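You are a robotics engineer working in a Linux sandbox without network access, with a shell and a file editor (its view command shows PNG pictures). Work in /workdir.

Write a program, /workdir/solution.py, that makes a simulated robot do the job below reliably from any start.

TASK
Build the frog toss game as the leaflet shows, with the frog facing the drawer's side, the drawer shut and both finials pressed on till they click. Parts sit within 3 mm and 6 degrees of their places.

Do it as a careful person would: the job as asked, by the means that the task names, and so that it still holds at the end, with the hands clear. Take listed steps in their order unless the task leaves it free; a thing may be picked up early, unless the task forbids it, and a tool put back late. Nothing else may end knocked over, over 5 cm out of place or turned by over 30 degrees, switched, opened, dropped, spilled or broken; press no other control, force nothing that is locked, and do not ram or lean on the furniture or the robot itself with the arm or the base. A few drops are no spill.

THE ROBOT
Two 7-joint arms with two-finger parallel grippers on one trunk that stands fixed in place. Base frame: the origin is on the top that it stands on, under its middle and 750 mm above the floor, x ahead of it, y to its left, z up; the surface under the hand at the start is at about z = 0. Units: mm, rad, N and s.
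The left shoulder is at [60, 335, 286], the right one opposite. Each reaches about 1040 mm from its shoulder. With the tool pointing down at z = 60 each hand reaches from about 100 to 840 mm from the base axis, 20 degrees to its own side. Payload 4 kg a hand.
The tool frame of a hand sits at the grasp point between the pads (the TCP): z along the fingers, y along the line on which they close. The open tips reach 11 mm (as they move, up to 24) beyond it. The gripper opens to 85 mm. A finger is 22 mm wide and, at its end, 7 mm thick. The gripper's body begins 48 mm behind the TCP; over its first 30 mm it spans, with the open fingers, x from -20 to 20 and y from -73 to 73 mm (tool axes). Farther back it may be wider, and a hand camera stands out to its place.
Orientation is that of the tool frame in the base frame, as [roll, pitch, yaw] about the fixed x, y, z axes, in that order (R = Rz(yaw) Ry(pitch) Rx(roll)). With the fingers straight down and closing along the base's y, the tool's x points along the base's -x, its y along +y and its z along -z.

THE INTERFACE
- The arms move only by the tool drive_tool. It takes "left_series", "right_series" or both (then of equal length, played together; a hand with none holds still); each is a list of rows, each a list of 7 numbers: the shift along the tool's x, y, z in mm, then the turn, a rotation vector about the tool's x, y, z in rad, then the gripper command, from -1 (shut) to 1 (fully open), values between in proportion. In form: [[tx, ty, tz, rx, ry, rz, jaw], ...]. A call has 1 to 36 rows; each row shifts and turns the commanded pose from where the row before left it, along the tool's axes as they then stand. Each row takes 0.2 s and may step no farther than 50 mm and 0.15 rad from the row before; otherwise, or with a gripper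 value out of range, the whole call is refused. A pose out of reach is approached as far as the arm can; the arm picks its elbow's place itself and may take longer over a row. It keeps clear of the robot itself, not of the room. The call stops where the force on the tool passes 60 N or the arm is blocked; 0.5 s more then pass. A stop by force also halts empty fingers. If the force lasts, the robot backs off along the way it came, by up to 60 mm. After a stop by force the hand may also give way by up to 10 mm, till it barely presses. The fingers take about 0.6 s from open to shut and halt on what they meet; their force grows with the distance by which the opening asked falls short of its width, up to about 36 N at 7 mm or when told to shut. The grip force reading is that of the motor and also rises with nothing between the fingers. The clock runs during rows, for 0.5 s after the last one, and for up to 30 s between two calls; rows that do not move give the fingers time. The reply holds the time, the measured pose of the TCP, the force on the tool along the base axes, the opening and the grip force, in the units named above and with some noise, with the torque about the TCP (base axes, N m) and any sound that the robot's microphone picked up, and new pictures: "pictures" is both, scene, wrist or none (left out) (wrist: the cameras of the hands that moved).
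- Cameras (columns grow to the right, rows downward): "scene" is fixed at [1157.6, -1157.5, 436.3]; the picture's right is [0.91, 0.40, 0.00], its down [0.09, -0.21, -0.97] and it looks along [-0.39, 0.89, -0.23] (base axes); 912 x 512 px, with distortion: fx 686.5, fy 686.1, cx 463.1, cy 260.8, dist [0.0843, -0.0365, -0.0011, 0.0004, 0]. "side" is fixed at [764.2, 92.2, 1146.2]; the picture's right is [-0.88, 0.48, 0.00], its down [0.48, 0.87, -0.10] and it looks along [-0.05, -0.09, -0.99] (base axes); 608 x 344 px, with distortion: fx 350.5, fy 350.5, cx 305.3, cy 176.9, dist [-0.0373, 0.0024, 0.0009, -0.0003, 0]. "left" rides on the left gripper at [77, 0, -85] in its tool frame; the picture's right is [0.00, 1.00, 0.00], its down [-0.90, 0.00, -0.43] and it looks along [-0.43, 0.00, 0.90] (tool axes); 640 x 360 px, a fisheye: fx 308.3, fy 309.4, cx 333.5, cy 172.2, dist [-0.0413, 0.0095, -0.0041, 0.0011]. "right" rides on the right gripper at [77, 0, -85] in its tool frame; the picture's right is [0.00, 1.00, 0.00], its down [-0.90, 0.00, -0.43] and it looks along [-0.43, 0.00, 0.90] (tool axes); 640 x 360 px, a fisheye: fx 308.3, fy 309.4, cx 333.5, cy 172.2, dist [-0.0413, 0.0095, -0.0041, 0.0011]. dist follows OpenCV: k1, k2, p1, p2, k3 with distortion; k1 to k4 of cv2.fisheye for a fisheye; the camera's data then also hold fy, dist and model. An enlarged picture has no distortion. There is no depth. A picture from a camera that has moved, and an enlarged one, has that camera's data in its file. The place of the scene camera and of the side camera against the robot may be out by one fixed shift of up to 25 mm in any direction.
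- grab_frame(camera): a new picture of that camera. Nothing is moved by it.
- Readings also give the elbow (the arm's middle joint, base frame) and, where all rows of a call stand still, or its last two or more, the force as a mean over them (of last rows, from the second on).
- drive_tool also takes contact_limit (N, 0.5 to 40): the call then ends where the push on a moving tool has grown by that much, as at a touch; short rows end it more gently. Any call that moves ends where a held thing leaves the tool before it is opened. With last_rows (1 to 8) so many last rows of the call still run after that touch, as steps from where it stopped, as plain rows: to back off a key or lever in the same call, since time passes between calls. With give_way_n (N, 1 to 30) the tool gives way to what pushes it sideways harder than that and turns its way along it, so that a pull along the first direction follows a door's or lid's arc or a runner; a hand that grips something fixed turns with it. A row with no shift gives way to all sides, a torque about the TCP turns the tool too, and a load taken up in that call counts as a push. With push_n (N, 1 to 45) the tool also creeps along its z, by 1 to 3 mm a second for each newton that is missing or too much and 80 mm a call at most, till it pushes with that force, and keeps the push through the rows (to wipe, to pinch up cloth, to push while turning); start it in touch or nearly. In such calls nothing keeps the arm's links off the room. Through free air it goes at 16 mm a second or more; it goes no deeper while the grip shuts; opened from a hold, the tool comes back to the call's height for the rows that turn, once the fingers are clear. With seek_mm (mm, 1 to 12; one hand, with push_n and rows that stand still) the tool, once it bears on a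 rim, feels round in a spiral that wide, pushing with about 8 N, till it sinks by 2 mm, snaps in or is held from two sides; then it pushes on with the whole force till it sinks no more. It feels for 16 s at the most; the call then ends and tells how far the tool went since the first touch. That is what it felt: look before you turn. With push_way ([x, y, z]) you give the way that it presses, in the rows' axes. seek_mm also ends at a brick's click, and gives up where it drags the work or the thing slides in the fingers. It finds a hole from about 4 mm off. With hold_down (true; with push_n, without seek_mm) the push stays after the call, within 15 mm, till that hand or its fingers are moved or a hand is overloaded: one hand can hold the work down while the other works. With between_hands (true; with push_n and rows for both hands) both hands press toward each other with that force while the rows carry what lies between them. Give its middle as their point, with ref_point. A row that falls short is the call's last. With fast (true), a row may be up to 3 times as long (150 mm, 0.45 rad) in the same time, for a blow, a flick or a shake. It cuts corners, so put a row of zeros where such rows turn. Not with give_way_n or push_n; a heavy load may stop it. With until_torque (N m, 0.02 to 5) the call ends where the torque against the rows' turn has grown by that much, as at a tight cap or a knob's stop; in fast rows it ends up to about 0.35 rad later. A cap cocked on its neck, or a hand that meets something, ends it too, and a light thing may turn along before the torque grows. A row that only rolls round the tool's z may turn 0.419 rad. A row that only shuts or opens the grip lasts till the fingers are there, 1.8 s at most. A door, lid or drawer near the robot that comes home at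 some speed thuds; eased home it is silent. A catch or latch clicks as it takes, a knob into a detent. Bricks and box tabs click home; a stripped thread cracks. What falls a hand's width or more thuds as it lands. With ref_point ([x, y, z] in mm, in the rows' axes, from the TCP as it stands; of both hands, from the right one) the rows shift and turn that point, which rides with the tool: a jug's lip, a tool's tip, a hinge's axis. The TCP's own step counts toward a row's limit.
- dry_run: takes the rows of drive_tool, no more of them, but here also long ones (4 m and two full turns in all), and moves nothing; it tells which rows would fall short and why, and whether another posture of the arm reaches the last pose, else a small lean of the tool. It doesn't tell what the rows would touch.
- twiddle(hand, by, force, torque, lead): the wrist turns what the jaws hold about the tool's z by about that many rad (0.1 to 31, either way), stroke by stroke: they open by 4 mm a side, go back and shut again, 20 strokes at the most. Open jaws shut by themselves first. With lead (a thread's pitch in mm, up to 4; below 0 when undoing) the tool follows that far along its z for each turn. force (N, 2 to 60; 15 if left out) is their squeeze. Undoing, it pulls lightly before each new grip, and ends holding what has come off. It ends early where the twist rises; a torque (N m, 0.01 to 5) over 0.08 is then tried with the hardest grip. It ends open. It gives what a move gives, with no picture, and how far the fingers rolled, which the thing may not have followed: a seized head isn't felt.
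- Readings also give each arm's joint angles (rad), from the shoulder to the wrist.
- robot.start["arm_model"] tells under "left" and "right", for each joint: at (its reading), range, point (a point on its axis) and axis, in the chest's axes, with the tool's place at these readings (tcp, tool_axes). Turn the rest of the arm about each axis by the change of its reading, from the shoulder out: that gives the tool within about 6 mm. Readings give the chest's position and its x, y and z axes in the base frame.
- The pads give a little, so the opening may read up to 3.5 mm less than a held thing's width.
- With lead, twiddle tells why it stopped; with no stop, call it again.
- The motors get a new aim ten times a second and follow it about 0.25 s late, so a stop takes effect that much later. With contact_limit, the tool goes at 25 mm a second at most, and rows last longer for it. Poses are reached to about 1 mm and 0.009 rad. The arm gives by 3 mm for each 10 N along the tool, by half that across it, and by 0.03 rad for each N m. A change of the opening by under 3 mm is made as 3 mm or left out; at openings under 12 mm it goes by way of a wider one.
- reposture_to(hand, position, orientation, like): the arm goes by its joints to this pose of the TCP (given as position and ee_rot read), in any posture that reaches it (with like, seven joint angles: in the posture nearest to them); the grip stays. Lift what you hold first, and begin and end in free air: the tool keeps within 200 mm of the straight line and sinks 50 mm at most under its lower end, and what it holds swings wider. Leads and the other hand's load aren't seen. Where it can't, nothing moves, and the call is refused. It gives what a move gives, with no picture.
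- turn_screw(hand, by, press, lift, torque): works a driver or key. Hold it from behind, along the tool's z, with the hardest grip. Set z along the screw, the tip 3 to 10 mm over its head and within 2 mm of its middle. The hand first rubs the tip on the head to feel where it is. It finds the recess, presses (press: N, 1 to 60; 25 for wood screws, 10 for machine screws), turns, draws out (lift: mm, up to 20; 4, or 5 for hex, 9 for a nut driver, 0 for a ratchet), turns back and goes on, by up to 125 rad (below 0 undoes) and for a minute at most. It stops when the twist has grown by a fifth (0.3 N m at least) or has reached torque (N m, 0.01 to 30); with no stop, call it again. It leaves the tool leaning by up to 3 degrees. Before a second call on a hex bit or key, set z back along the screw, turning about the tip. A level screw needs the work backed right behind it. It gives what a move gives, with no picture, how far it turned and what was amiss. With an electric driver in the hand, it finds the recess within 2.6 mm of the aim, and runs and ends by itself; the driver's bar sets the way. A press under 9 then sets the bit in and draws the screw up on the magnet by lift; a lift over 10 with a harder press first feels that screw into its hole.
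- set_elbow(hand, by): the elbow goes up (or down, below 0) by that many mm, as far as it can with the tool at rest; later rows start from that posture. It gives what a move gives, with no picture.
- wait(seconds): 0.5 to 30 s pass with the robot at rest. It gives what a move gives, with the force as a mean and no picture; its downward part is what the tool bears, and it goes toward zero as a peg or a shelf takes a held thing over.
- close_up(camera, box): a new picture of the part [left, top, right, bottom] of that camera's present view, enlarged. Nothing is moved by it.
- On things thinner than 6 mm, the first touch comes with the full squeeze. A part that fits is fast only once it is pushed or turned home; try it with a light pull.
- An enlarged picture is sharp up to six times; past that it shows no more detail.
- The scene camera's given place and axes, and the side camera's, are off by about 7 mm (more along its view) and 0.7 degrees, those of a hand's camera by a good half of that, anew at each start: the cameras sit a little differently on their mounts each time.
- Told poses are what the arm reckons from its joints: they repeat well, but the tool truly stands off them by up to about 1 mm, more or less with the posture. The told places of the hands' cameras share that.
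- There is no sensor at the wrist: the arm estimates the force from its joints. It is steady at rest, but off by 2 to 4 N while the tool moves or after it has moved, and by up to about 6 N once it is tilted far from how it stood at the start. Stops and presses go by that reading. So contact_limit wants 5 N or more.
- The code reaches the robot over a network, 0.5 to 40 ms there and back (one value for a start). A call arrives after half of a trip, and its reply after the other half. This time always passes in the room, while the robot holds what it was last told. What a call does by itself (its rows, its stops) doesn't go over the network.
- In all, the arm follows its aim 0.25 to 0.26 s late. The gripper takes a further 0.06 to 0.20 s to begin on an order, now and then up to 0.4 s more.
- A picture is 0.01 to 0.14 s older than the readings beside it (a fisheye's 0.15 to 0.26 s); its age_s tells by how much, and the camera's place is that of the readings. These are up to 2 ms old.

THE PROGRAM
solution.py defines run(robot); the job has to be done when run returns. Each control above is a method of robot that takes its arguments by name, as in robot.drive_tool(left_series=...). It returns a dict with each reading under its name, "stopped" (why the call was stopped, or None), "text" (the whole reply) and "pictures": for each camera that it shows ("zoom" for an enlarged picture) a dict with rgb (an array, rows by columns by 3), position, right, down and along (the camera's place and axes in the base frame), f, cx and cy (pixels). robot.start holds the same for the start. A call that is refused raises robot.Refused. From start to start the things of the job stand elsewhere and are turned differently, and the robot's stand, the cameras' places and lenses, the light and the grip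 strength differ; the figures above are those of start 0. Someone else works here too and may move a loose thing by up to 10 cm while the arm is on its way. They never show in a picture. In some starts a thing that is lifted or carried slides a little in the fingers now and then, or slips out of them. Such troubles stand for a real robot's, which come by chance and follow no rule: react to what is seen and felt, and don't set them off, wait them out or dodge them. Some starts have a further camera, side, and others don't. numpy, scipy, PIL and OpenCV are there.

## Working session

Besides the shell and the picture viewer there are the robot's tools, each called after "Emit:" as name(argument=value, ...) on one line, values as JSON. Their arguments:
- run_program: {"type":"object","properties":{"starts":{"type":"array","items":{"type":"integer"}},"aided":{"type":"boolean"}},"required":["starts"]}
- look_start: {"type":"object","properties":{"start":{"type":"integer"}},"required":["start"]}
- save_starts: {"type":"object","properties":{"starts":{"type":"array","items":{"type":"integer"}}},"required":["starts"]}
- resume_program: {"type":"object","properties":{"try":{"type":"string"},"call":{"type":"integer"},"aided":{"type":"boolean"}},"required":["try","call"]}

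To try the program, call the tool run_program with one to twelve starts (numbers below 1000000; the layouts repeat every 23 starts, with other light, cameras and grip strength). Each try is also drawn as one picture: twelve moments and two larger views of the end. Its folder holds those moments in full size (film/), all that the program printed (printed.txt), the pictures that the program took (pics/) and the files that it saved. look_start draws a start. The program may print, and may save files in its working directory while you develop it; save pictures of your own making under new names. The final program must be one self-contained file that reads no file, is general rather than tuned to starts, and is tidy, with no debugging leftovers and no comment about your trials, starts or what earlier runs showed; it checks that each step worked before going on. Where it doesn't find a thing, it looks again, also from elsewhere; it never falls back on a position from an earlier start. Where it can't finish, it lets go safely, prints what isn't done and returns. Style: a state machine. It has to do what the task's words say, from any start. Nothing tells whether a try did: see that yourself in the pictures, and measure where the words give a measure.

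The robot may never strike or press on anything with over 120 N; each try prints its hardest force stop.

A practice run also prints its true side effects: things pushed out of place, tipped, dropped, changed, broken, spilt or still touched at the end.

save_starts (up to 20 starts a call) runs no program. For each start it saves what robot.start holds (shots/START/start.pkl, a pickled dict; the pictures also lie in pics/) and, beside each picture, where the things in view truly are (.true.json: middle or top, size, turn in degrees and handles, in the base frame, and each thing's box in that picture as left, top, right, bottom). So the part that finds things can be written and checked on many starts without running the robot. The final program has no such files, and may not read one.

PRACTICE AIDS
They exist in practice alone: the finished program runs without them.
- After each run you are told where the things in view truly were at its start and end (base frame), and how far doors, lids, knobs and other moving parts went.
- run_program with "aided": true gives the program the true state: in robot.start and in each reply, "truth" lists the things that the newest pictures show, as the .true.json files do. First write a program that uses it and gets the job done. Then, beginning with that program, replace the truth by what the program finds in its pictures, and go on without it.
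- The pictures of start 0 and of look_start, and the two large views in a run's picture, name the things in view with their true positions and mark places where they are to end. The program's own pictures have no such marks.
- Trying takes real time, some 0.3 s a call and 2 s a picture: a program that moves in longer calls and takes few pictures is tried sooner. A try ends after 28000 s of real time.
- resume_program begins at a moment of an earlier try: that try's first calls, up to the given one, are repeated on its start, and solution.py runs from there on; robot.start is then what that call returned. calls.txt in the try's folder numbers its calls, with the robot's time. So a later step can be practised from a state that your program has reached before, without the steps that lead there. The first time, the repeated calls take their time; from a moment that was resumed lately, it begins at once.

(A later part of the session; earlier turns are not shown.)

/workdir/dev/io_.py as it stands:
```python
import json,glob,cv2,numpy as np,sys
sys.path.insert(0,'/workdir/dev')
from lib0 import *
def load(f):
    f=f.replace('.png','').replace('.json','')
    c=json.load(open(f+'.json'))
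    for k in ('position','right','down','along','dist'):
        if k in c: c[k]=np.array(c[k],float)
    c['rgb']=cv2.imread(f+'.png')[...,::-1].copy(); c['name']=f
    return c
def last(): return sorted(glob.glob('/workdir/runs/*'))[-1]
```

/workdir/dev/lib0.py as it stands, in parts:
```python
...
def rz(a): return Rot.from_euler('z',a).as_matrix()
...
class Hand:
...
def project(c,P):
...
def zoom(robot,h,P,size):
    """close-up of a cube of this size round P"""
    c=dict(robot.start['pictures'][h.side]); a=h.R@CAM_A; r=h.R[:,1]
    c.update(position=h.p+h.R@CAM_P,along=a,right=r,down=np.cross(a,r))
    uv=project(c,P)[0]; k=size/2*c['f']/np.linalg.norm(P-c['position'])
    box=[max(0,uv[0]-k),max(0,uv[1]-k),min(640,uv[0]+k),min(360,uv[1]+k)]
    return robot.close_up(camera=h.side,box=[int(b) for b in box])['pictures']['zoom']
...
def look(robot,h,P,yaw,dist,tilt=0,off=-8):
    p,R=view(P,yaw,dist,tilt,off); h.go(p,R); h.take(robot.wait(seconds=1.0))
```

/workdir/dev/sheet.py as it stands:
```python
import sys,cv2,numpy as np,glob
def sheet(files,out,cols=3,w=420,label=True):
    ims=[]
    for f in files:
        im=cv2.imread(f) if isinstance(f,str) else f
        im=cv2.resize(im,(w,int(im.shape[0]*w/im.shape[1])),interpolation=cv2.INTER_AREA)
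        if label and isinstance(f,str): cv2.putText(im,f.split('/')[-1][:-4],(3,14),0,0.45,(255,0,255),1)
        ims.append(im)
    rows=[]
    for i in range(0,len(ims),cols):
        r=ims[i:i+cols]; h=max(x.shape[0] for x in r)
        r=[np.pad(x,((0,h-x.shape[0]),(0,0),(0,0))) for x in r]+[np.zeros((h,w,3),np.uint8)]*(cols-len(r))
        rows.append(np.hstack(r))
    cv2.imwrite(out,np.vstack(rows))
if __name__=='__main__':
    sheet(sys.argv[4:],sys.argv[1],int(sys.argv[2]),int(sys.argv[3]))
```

View /workdir/view/a.png

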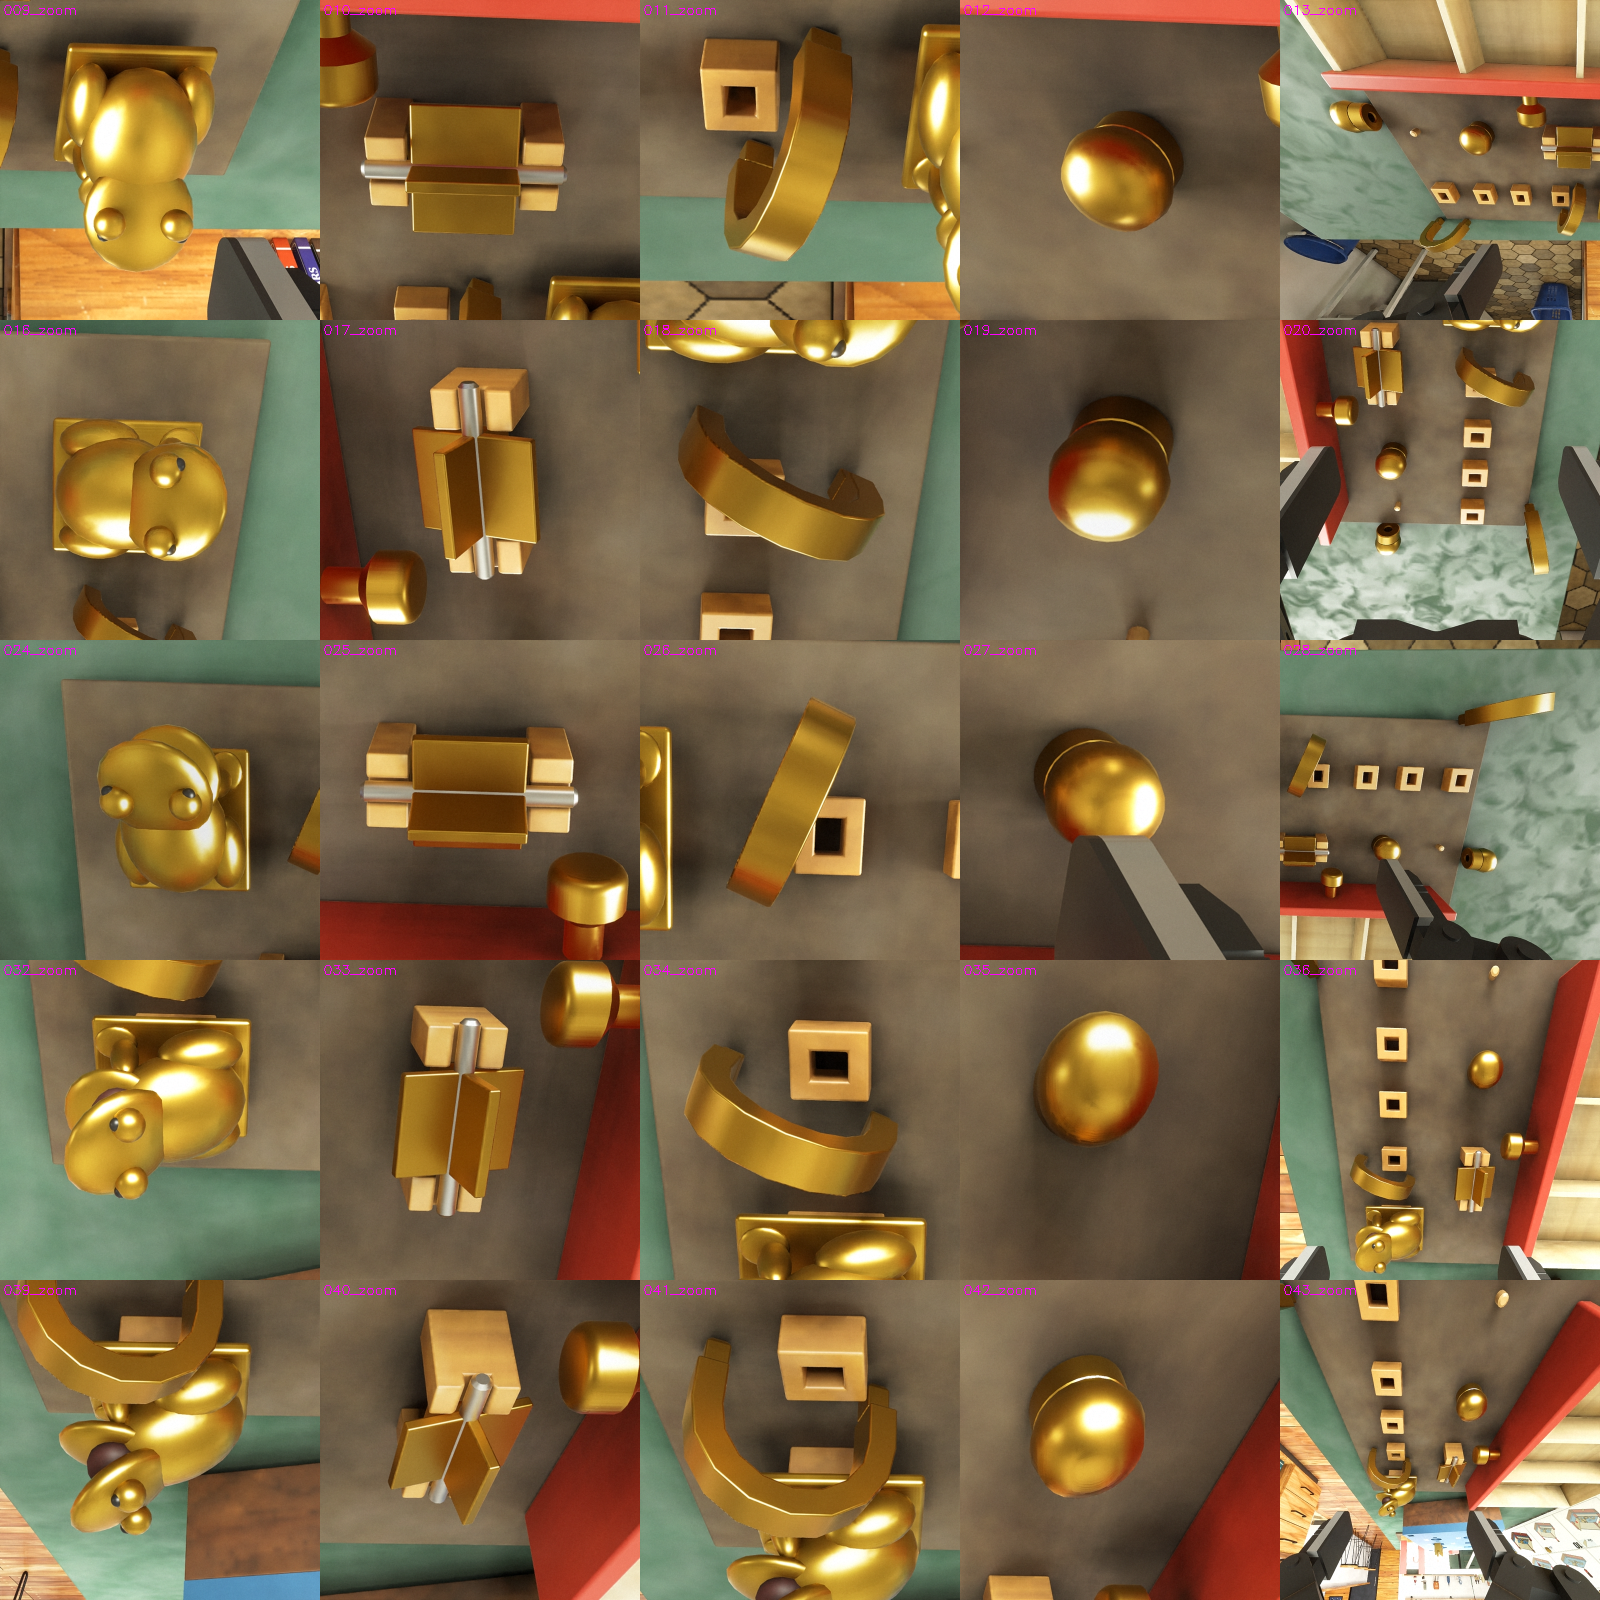

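View /workdir/view/b.png

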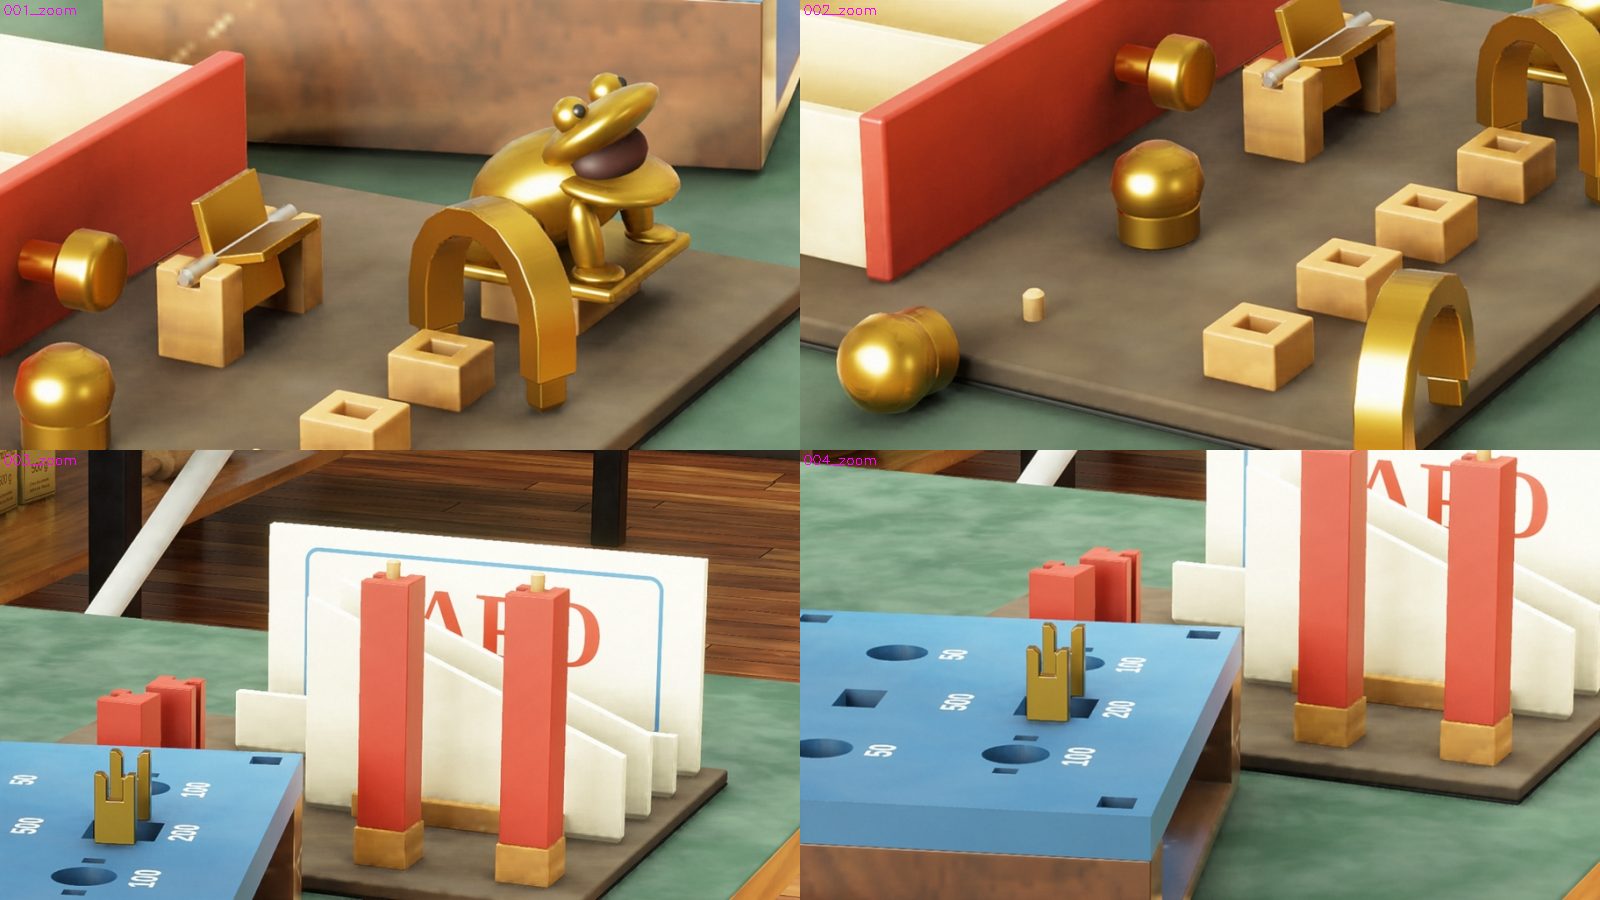

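```bash
cd /workdir; cat > dev/t1.py <<'E'
def run(robot):
    L=Hand(robot,'left'); R=Hand(robot,'right')
    def scene(P,size):
        c=robot.start['pictures']['scene']; uv=project(c,P)[0]; k=size/2*c['f']/np.linalg.norm(P-c['position'])
        robot.close_up(camera='scene',box=[int(uv[0]-k),int(uv[1]-k*.56),int(uv[0]+k),int(uv[1]+k*.56)])
    A=np.array
    # start 1: one short post lies at 560,119
    scene(A([480,30,50.]),300); scene(A([580,300,60.]),330)
    for yaw,tilt in ((0,0),(90,0),(180,-10),(270,10)):
        look(robot,L,A([560,280,70.]),yaw,300,tilt,-8)
        zoom(robot,L,A([560,300,50.]),400)
        zoom(robot,L,A([560,119,11.]),90)
        zoom(robot,L,A([427,305,50.]),80)
        zoom(robot,L,A([584,208,135.]),60)
        zoom(robot,L,A([600,300,60.]),220)
        zoom(robot,L,A([490,215,20.]),130)
    for yaw,tilt in ((0,0),(-90,0),(-180,-10),(-270,10)):
        look(robot,R,A([454,-305,40.]),yaw,300,tilt,-8)
        zoom(robot,R,A([500,-305,30.]),400)
        zoom(robot,R,A([454,-305,30.]),260)
E
cat dev/lib0.py dev/t1.py > solution.py
```

```text
(no output)
```

Emit:
run_program(starts=[1])

```text
start 1: the program ran to its end; ended at 36 s after 50 calls; force stops 0; side effects: none; picture: runs/010_start1/film.png
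truly, at the start (base frame, mm): frog game cabinet middle [457.0, -11.0, 48.0], turned 148.0 degrees; short post middle [427.0, 305.0, 38.0], turned 135.0 degrees; short post middle [560.0, 119.0, 11.0], turned 52.0 degrees; tall post middle [584.0, 208.0, 77.0], turned 85.0 degrees; tall post middle [649.0, 202.0, 77.0], turned 85.0 degrees; back board middle [577.0, 404.0, 61.0], turned 175.0 degrees; front rail middle [573.0, 363.0, 23.0], turned 175.0 degrees; side fence middle [604.0, 318.0, 58.0], turned 175.0 degrees; side fence middle [601.0, 276.0, 58.0], turned 175.0 degrees; brass bridge middle [587.0, -375.0, 31.0], turned -30.0 degrees; brass bridge middle [688.0, -274.0, 23.0], turned 98.0 degrees; brass frog middle [633.0, -225.0, 40.0], turned 90.0 degrees; paddle wheel middle [564.0, -275.0, 30.0], turned 90.0 degrees; token drawer middle [454.0, -305.0, 30.0], turned 90.0 degrees; finial middle [677.0, -446.0, 12.0], turned -18.0 degrees; finial middle [665.0, -335.0, 20.0], turned 41.0 degrees
truly, at the end (base frame, mm): frog game cabinet middle [457.0, -11.0, 48.0], turned 148.0 degrees; short post middle [427.0, 305.0, 38.0], turned 135.0 degrees; short post middle [560.0, 119.0, 11.0], turned 52.0 degrees; tall post middle [584.0, 208.0, 77.0], turned 85.0 degrees; tall post middle [649.0, 202.0, 77.0], turned 85.0 degrees; back board middle [577.0, 404.0, 61.0], turned 175.0 degrees; front rail middle [573.0, 363.0, 23.0], turned 175.0 degrees; side fence middle [604.0, 318.0, 58.0], turned 175.0 degrees; side fence middle [601.0, 276.0, 58.0], turned 175.0 degrees; brass bridge middle [587.0, -375.0, 31.0], turned -30.0 degrees; brass bridge middle [688.0, -274.0, 23.0], turned 98.0 degrees; brass frog middle [633.0, -225.0, 40.0], turned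 90.0 degrees; paddle wheel middle [564.0, -275.0, 30.0], turned 90.0 degrees; token drawer middle [454.0, -305.0, 30.0], turned 90.0 degrees; finial middle [677.0, -446.0, 12.0], turned -18.0 degrees; finial middle [665.0, -335.0, 20.0], turned 41.0 degrees
left go [547.79 280.   271.43] -> [547.8 279.3 272.2] rot err 0.09 q [-0.04  0.47 -0.23  1.36  0.11  1.31  2.95] None
left go [560.   267.79 271.43] -> [559.8 267.1 270.9] rot err 0.29 q [ 0.2   0.49  0.12  1.33 -0.05  1.33  1.49] None
left go [537.05 280.   270.49] -> [537.7 281.4 268.8] rot err 0.27 q [ 0.45  0.33  0.46  1.63 -0.17  1.04  0.05] None
left go [560.   327.   266.25] -> [560.5 326.8 266.7] rot err 0.24 q [ 0.34  0.56  0.75  1.37 -0.54  1.43 -1.13] None
right go [ 441.79 -305.    241.43] -> [ 441.5 -304.8  240.9] rot err 0.18 q [ 2.24 -0.7   1.6   1.82  0.72  1.36  2.33] None
right go [ 454.   -292.79  241.43] -> [ 454.1 -292.5  241.4] rot err 0.21 q [ 2.42 -0.44  2.06  1.78  0.42  1.18  1.09] None
right go [ 431.05 -305.    240.49] -> [ 430.7 -305.   240.9] rot err 0.44 q [ 2.44 -0.13  2.36  2.01  0.13  0.87 -0.15] None
right go [ 454.   -352.    236.25] -> [ 454.5 -351.8  235.3] rot err 0.28 q [ 2.46 -0.33  2.57  1.78  0.    1.1  -1.44] None
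```

```bash
cd /workdir; d=$(ls -d runs/*|tail -1); python3 dev/sheet.py view/a.png 6 270 $(ls $d/pics/*.png | grep -v 000_ | sed -n '3,32p');  python3 dev/sheet.py view/b.png 2 750 $(ls $d/pics/*.png | grep -v 000_ | sed -n '1,2p')
```

```text
(no output)
```

View /workdir/view/a.png

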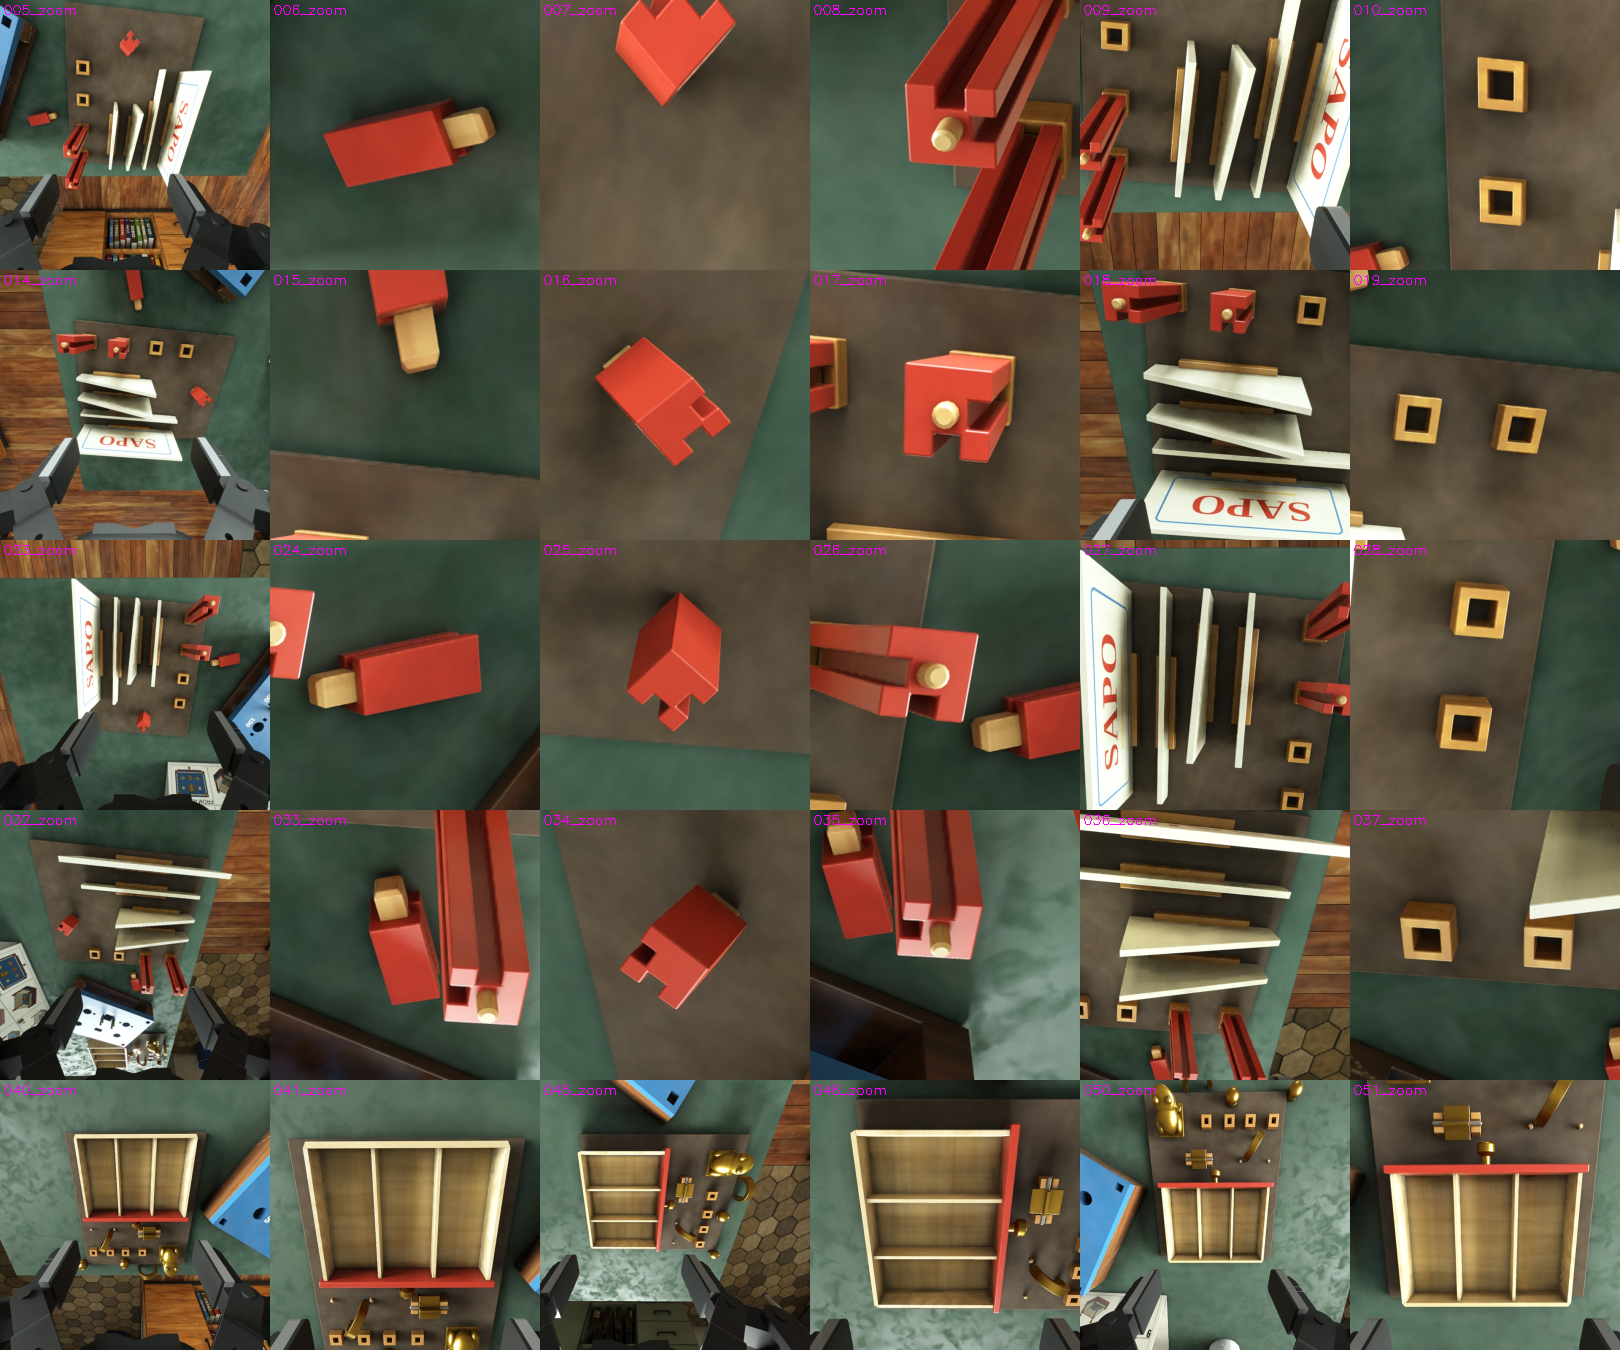

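View /workdir/view/b.png

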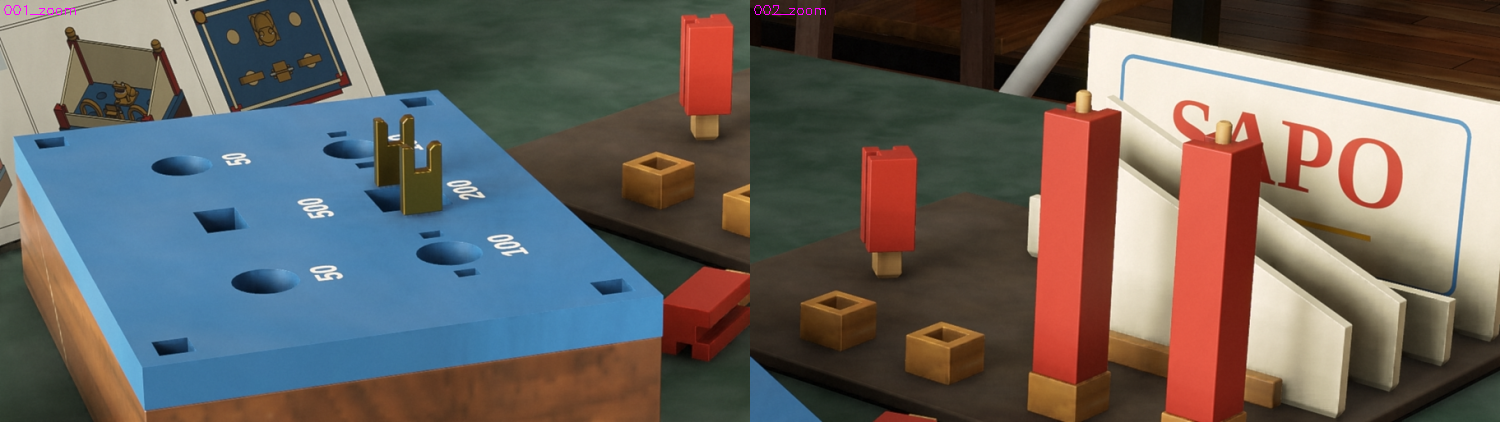

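```bash
cd /workdir; mkdir -p src; cat > src/10_geometry.py <<'E'


# --------------------------------------------------------------------------------------
# Geometry: poses are 4 x 4 matrices, shapes are unions of convex solids
# --------------------------------------------------------------------------------------

EX, EY, EZ = np.eye(3)


def unit(v):
    v = np.asarray(v, float)
    return v / (np.linalg.norm(v, axis=-1, keepdims=True) + 1e-12)


def pose(R=None, p=(0, 0, 0)):
    T = np.eye(4)
    if R is not None:
        T[:3, :3] = R
    T[:3, 3] = p
    return T


def shift(x=0.0, y=0.0, z=0.0):
    return pose(None, (x, y, z))


def rotation(vector):
    return cv2.Rodrigues(np.asarray(vector, float))[0]


def turn(axis, degrees):
    return pose(rotation(unit(axis) * np.radians(degrees)))


def rotvec(R):
    return Rotation.from_matrix(R[:3, :3]).as_rotvec()


def inv(T):
    return pose(T[:3, :3].T, -T[:3, :3].T @ T[:3, 3])


def apply(T, points):
    return np.asarray(points, float) @ T[:3, :3].T + T[:3, 3]


def moved(T, vector):
    """The pose T, shifted along the base's axes."""
    return pose(T[:3, :3], T[:3, 3] + vector)


def heading(T):
    return np.degrees(np.arctan2(T[1, 0], T[0, 0]))


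def angle(a, b):
    return np.degrees(np.arccos(np.clip(unit(a) @ unit(b), -1, 1)))


def apart(A, B):
    """Distance in mm and angle in degrees between two poses."""
    return np.linalg.norm(A[:3, 3] - B[:3, 3]), np.degrees(np.linalg.norm(rotvec(A[:3, :3].T @ B[:3, :3])))


def between(A, B, share):
    R = A[:3, :3] @ rotation(rotvec(A[:3, :3].T @ B[:3, :3]) * share)
    return pose(R, A[:3, 3] + (B[:3, 3] - A[:3, 3]) * share)


def aligning(a, b):
    """The smallest rotation that takes direction a to direction b."""
    axis = np.cross(unit(a), unit(b))
    if np.linalg.norm(axis) < 1e-6:
        axis = np.cross(a, EX if abs(unit(a)[0]) < 0.9 else EY)
    return turn(axis, angle(a, b))


class Solid:
    """The convex hull of some points, painted in one colour."""

    def __init__(self, points, colour, smooth=False):
        self.points, self.colour = np.asarray(points, float), colour
        hull = ConvexHull(self.points)
        alike = np.abs(hull.equations[:, None] - hull.equations[None]).max(-1) < 1e-5
        first, face = np.unique(alike.argmax(1), return_inverse=True)
        self.normals, self.offsets = hull.equations[first, :3], -hull.equations[first, 3]
        edges = [(*np.delete(corners, k), face[i], face[j])
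                 for i, corners in enumerate(hull.simplices)
                 for k, j in enumerate(hull.neighbors[i]) if i < j and face[i] != face[j]]
        self.edges = np.array(edges)
        bend = (self.normals[self.edges[:, 2]] * self.normals[self.edges[:, 3]]).sum(1)
        self.sharp = bend < (0.55 if smooth else 0.85)
        self.low, self.high = self.points.min(0), self.points.max(0)
        self.middle = (self.low + self.high) / 2
        self.radius = np.linalg.norm(self.points - self.middle, axis=1).max()


def corners(x, y, z):
    """Corners of a box; a single number stands for the range from minus to plus that number."""
    spans = [(-s, s) if np.isscalar(s) else s for s in (x, y, z)]
    return np.array(list(itertools.product(*spans)), float)


def box(x, y, z, colour, at=np.eye(4)):
    return Solid(apply(at, corners(x, y, z)), colour)


def peg(x, y, bottom, top, chamfer, colour, at=np.eye(4)):
    """A box that tapers at its lower end."""
    inset, rise = chamfer
    tip = corners(x - inset, y - inset, (bottom, bottom))[::2]
    return Solid(apply(at, np.vstack([corners(x, y, (bottom + rise, top)), tip])), colour)


def lathe(profile, colour, at=np.eye(4), sides=24):
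    """A solid of revolution about z; the profile lists (radius, height)."""
    a = np.arange(sides) * 2 * np.pi / sides
    rings = [np.c_[r * np.cos(a), r * np.sin(a), np.full(sides, z)] for r, z in profile]
    return Solid(apply(at, np.vstack(rings)), colour, smooth=True)


def ellipsoid(radii, colour, at=np.eye(4), count=70):
    k = np.arange(count) + 0.5
    z, a = 1 - 2 * k / count, k * np.pi * (3 - 5 ** 0.5)
    sphere = np.c_[np.sqrt(1 - z * z) * np.cos(a), np.sqrt(1 - z * z) * np.sin(a), z]
    return Solid(apply(at, sphere * radii * (1 + 2 / count)), colour, smooth=True)


class Shape:
    """A union of solids, with points along its edges for matching it to pictures."""

    def __init__(self, solids, spacing=1.2):
        self.solids = solids
        self.vertices = np.vstack([s.points for s in solids])
        self.low, self.high = self.vertices.min(0), self.vertices.max(0)
        self.middle = (self.low + self.high) / 2
        self.radius = np.linalg.norm(self.vertices - self.middle, axis=1).max()
        self.middles = np.array([s.middle for s in solids])
        self.radii = np.array([s.radius for s in solids])
        starts = np.cumsum([0] + [len(s.points) for s in solids])
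        ends = np.vstack([s.edges[:, :2] + k for s, k in zip(solids, starts)])
        faces = np.vstack([s.normals[s.edges[:, 2:]] for s in solids])
        sharp = np.concatenate([s.sharp for s in solids])
        length = np.linalg.norm(self.vertices[ends[:, 1]] - self.vertices[ends[:, 0]], axis=1)
        count = np.maximum(np.rint(length / spacing), np.where(sharp & (length > 5), 3, 1)).astype(int)
        edge = np.repeat(np.arange(len(ends)), count)
        self.share = np.concatenate([(np.arange(n) + 0.5) / n for n in count])[:, None]
        self.ends, self.faces, self.sharp = ends[edge], faces[edge], sharp[edge]
        a, b = self.vertices[self.ends[:, 0]], self.vertices[self.ends[:, 1]]
        self.marks, self.tangents = a + (b - a) * self.share, unit(b - a)

    def clearance(self, points, reach=25.0):
        """Distance of points from the shape (a lower bound, negative inside), up to reach."""
        result = np.full(len(points), float(reach))
        low, high = points.min(0) - reach, points.max(0) + reach
        for s in self.solids:
            if (s.low > high).any() or (s.high < low).any():
                continue
            near = np.flatnonzero(((points > s.low - reach) & (points < s.high + reach)).all(1))
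            if len(near):
                result[near] = np.minimum(result[near], (points[near] @ s.normals.T - s.offsets).max(1))
        return result

    def grid(self, spacing, margin=0.0):
        axes = [np.linspace(a - margin, b + margin, max(2, int((b - a + 2 * margin) / spacing) + 1))
                for a, b in zip(self.low, self.high)]
        return np.stack(np.meshgrid(*axes, indexing="ij"), -1).reshape(-1, 3)


class Body:
    """A shape at a pose."""

    def __init__(self, shape, T, name=""):
        self.shape, self.T, self.name = shape, T, name

    @property
    def middle(self):
        return apply(self.T, self.shape.middle)

    @property
    def vertices(self):
        return apply(self.T, self.shape.vertices)


def cast(origin, rays, bodies):
    """First hits of unit rays: distance, body number (-1 for none), colour and surface normal."""
    count = len(rays)
    distance, which = np.full(count, 1e5), np.full(count, -1)
    colour, normal = np.full(count, UNKNOWN), np.zeros((count, 3))
    for number, body in enumerate(bodies):
        shape, R = body.shape, body.T[:3, :3]
        to = body.middle - origin
        index = np.flatnonzero(to @ to - np.maximum(rays @ to, 0) ** 2 < shape.radius ** 2)
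        if not len(index):
            continue
        start, local = (origin - body.T[:3, 3]) @ R, rays[index] @ R
        to = shape.middles - start
        passes = (to * to).sum(1)[:, None] - np.maximum(to @ local.T, 0) ** 2 < shape.radii[:, None] ** 2
        for k in np.flatnonzero(passes.any(1)):
            solid, near = shape.solids[k], np.flatnonzero(passes[k])
            slope = local[near] @ solid.normals.T
            slope[slope == 0] = 1e-12
            t = (solid.offsets - solid.normals @ start) / slope
            entering = np.where(slope < 0, t, -np.inf)
            face = entering.argmax(1)
            enter = entering[np.arange(len(near)), face]
            hit = (enter > 0) & (enter < np.where(slope > 0, t, np.inf).min(1)) & (enter < distance[index[near]])
            rays_hit = index[near[hit]]
            distance[rays_hit], which[rays_hit], colour[rays_hit] = enter[hit], number, solid.colour
            normal[rays_hit] = solid.normals[face[hit]] @ R.T
    return distance, which, colour, normal
E
cat > src/00_head.py <<'E'
"""Builds the frog toss game with two arms and their hand cameras."""

import itertools

import cv2
import numpy as np
from scipy import ndimage
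from scipy.spatial import ConvexHull
from scipy.spatial.transform import Rotation

GREEN, BROWN, BRASS, WOOD, RED, WHITE, BLUE, DARK, UNKNOWN = range(9)
E
cat > dev/rect.py <<'E'
from io_ import *
def rect(cs,T,xr,yr,s,grid=5):
    """rectify pictures onto the plane z=0 of T; s px/mm"""
    x,y=np.meshgrid(np.arange(xr[0],xr[1],1/s),np.arange(yr[1],yr[0],-1/s))
    P=np.stack([x,y,0*x],-1).reshape(-1,3)@T[:3,:3].T+T[:3,3]
    out=np.zeros(x.shape+(3,),np.uint8)
    for c in cs:
        uv=project(c,P).reshape(x.shape+(2,)).astype(np.float32); h,w=c['rgb'].shape[:2]
        m=(uv[...,0]>0)&(uv[...,0]<w-1)&(uv[...,1]>0)&(uv[...,1]<h-1)
        out[m]=cv2.remap(c['rgb'],uv[...,0],uv[...,1],cv2.INTER_LINEAR)[m]
    out=out[...,::-1].copy()
    if grid:
      o=out.copy()
      for g in np.arange(np.ceil(xr[0]/grid)*grid,xr[1],grid):
        u=int((g-xr[0])*s); cv2.line(o,(u,0),(u,o.shape[0]),(255,255,255),1)
        if g%(2*grid)==0: cv2.putText(out,str(int(g)),(u+1,12),0,.4,(0,255,255),1)
      for g in np.arange(np.ceil(yr[0]/grid)*grid,yr[1],grid):
        v=int((yr[1]-g)*s); cv2.line(o,(0,v),(o.shape[1],v),(255,255,255),1)
        if g%(2*grid)==0: cv2.putText(out,str(int(g)),(1,v-1),0,.4,(0,255,255),1)
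      out=cv2.addWeighted(out,.8,o,.2,0)
    return out
if __name__=='__main__':
    T=np.eye(4); T[:3,:3]=rz(np.radians(105)); T[:3,3]=[558,54,96]
    cs=[load(f'/workdir/runs/008_start0/pics/{i:03d}_zoom') for i in range(6,13)]
    cv2.imwrite('/workdir/view/a.png',rect(cs,T,(-140,140),(-105,105),5))
E
python3 dev/rect.py
```

```text
(no output)
```

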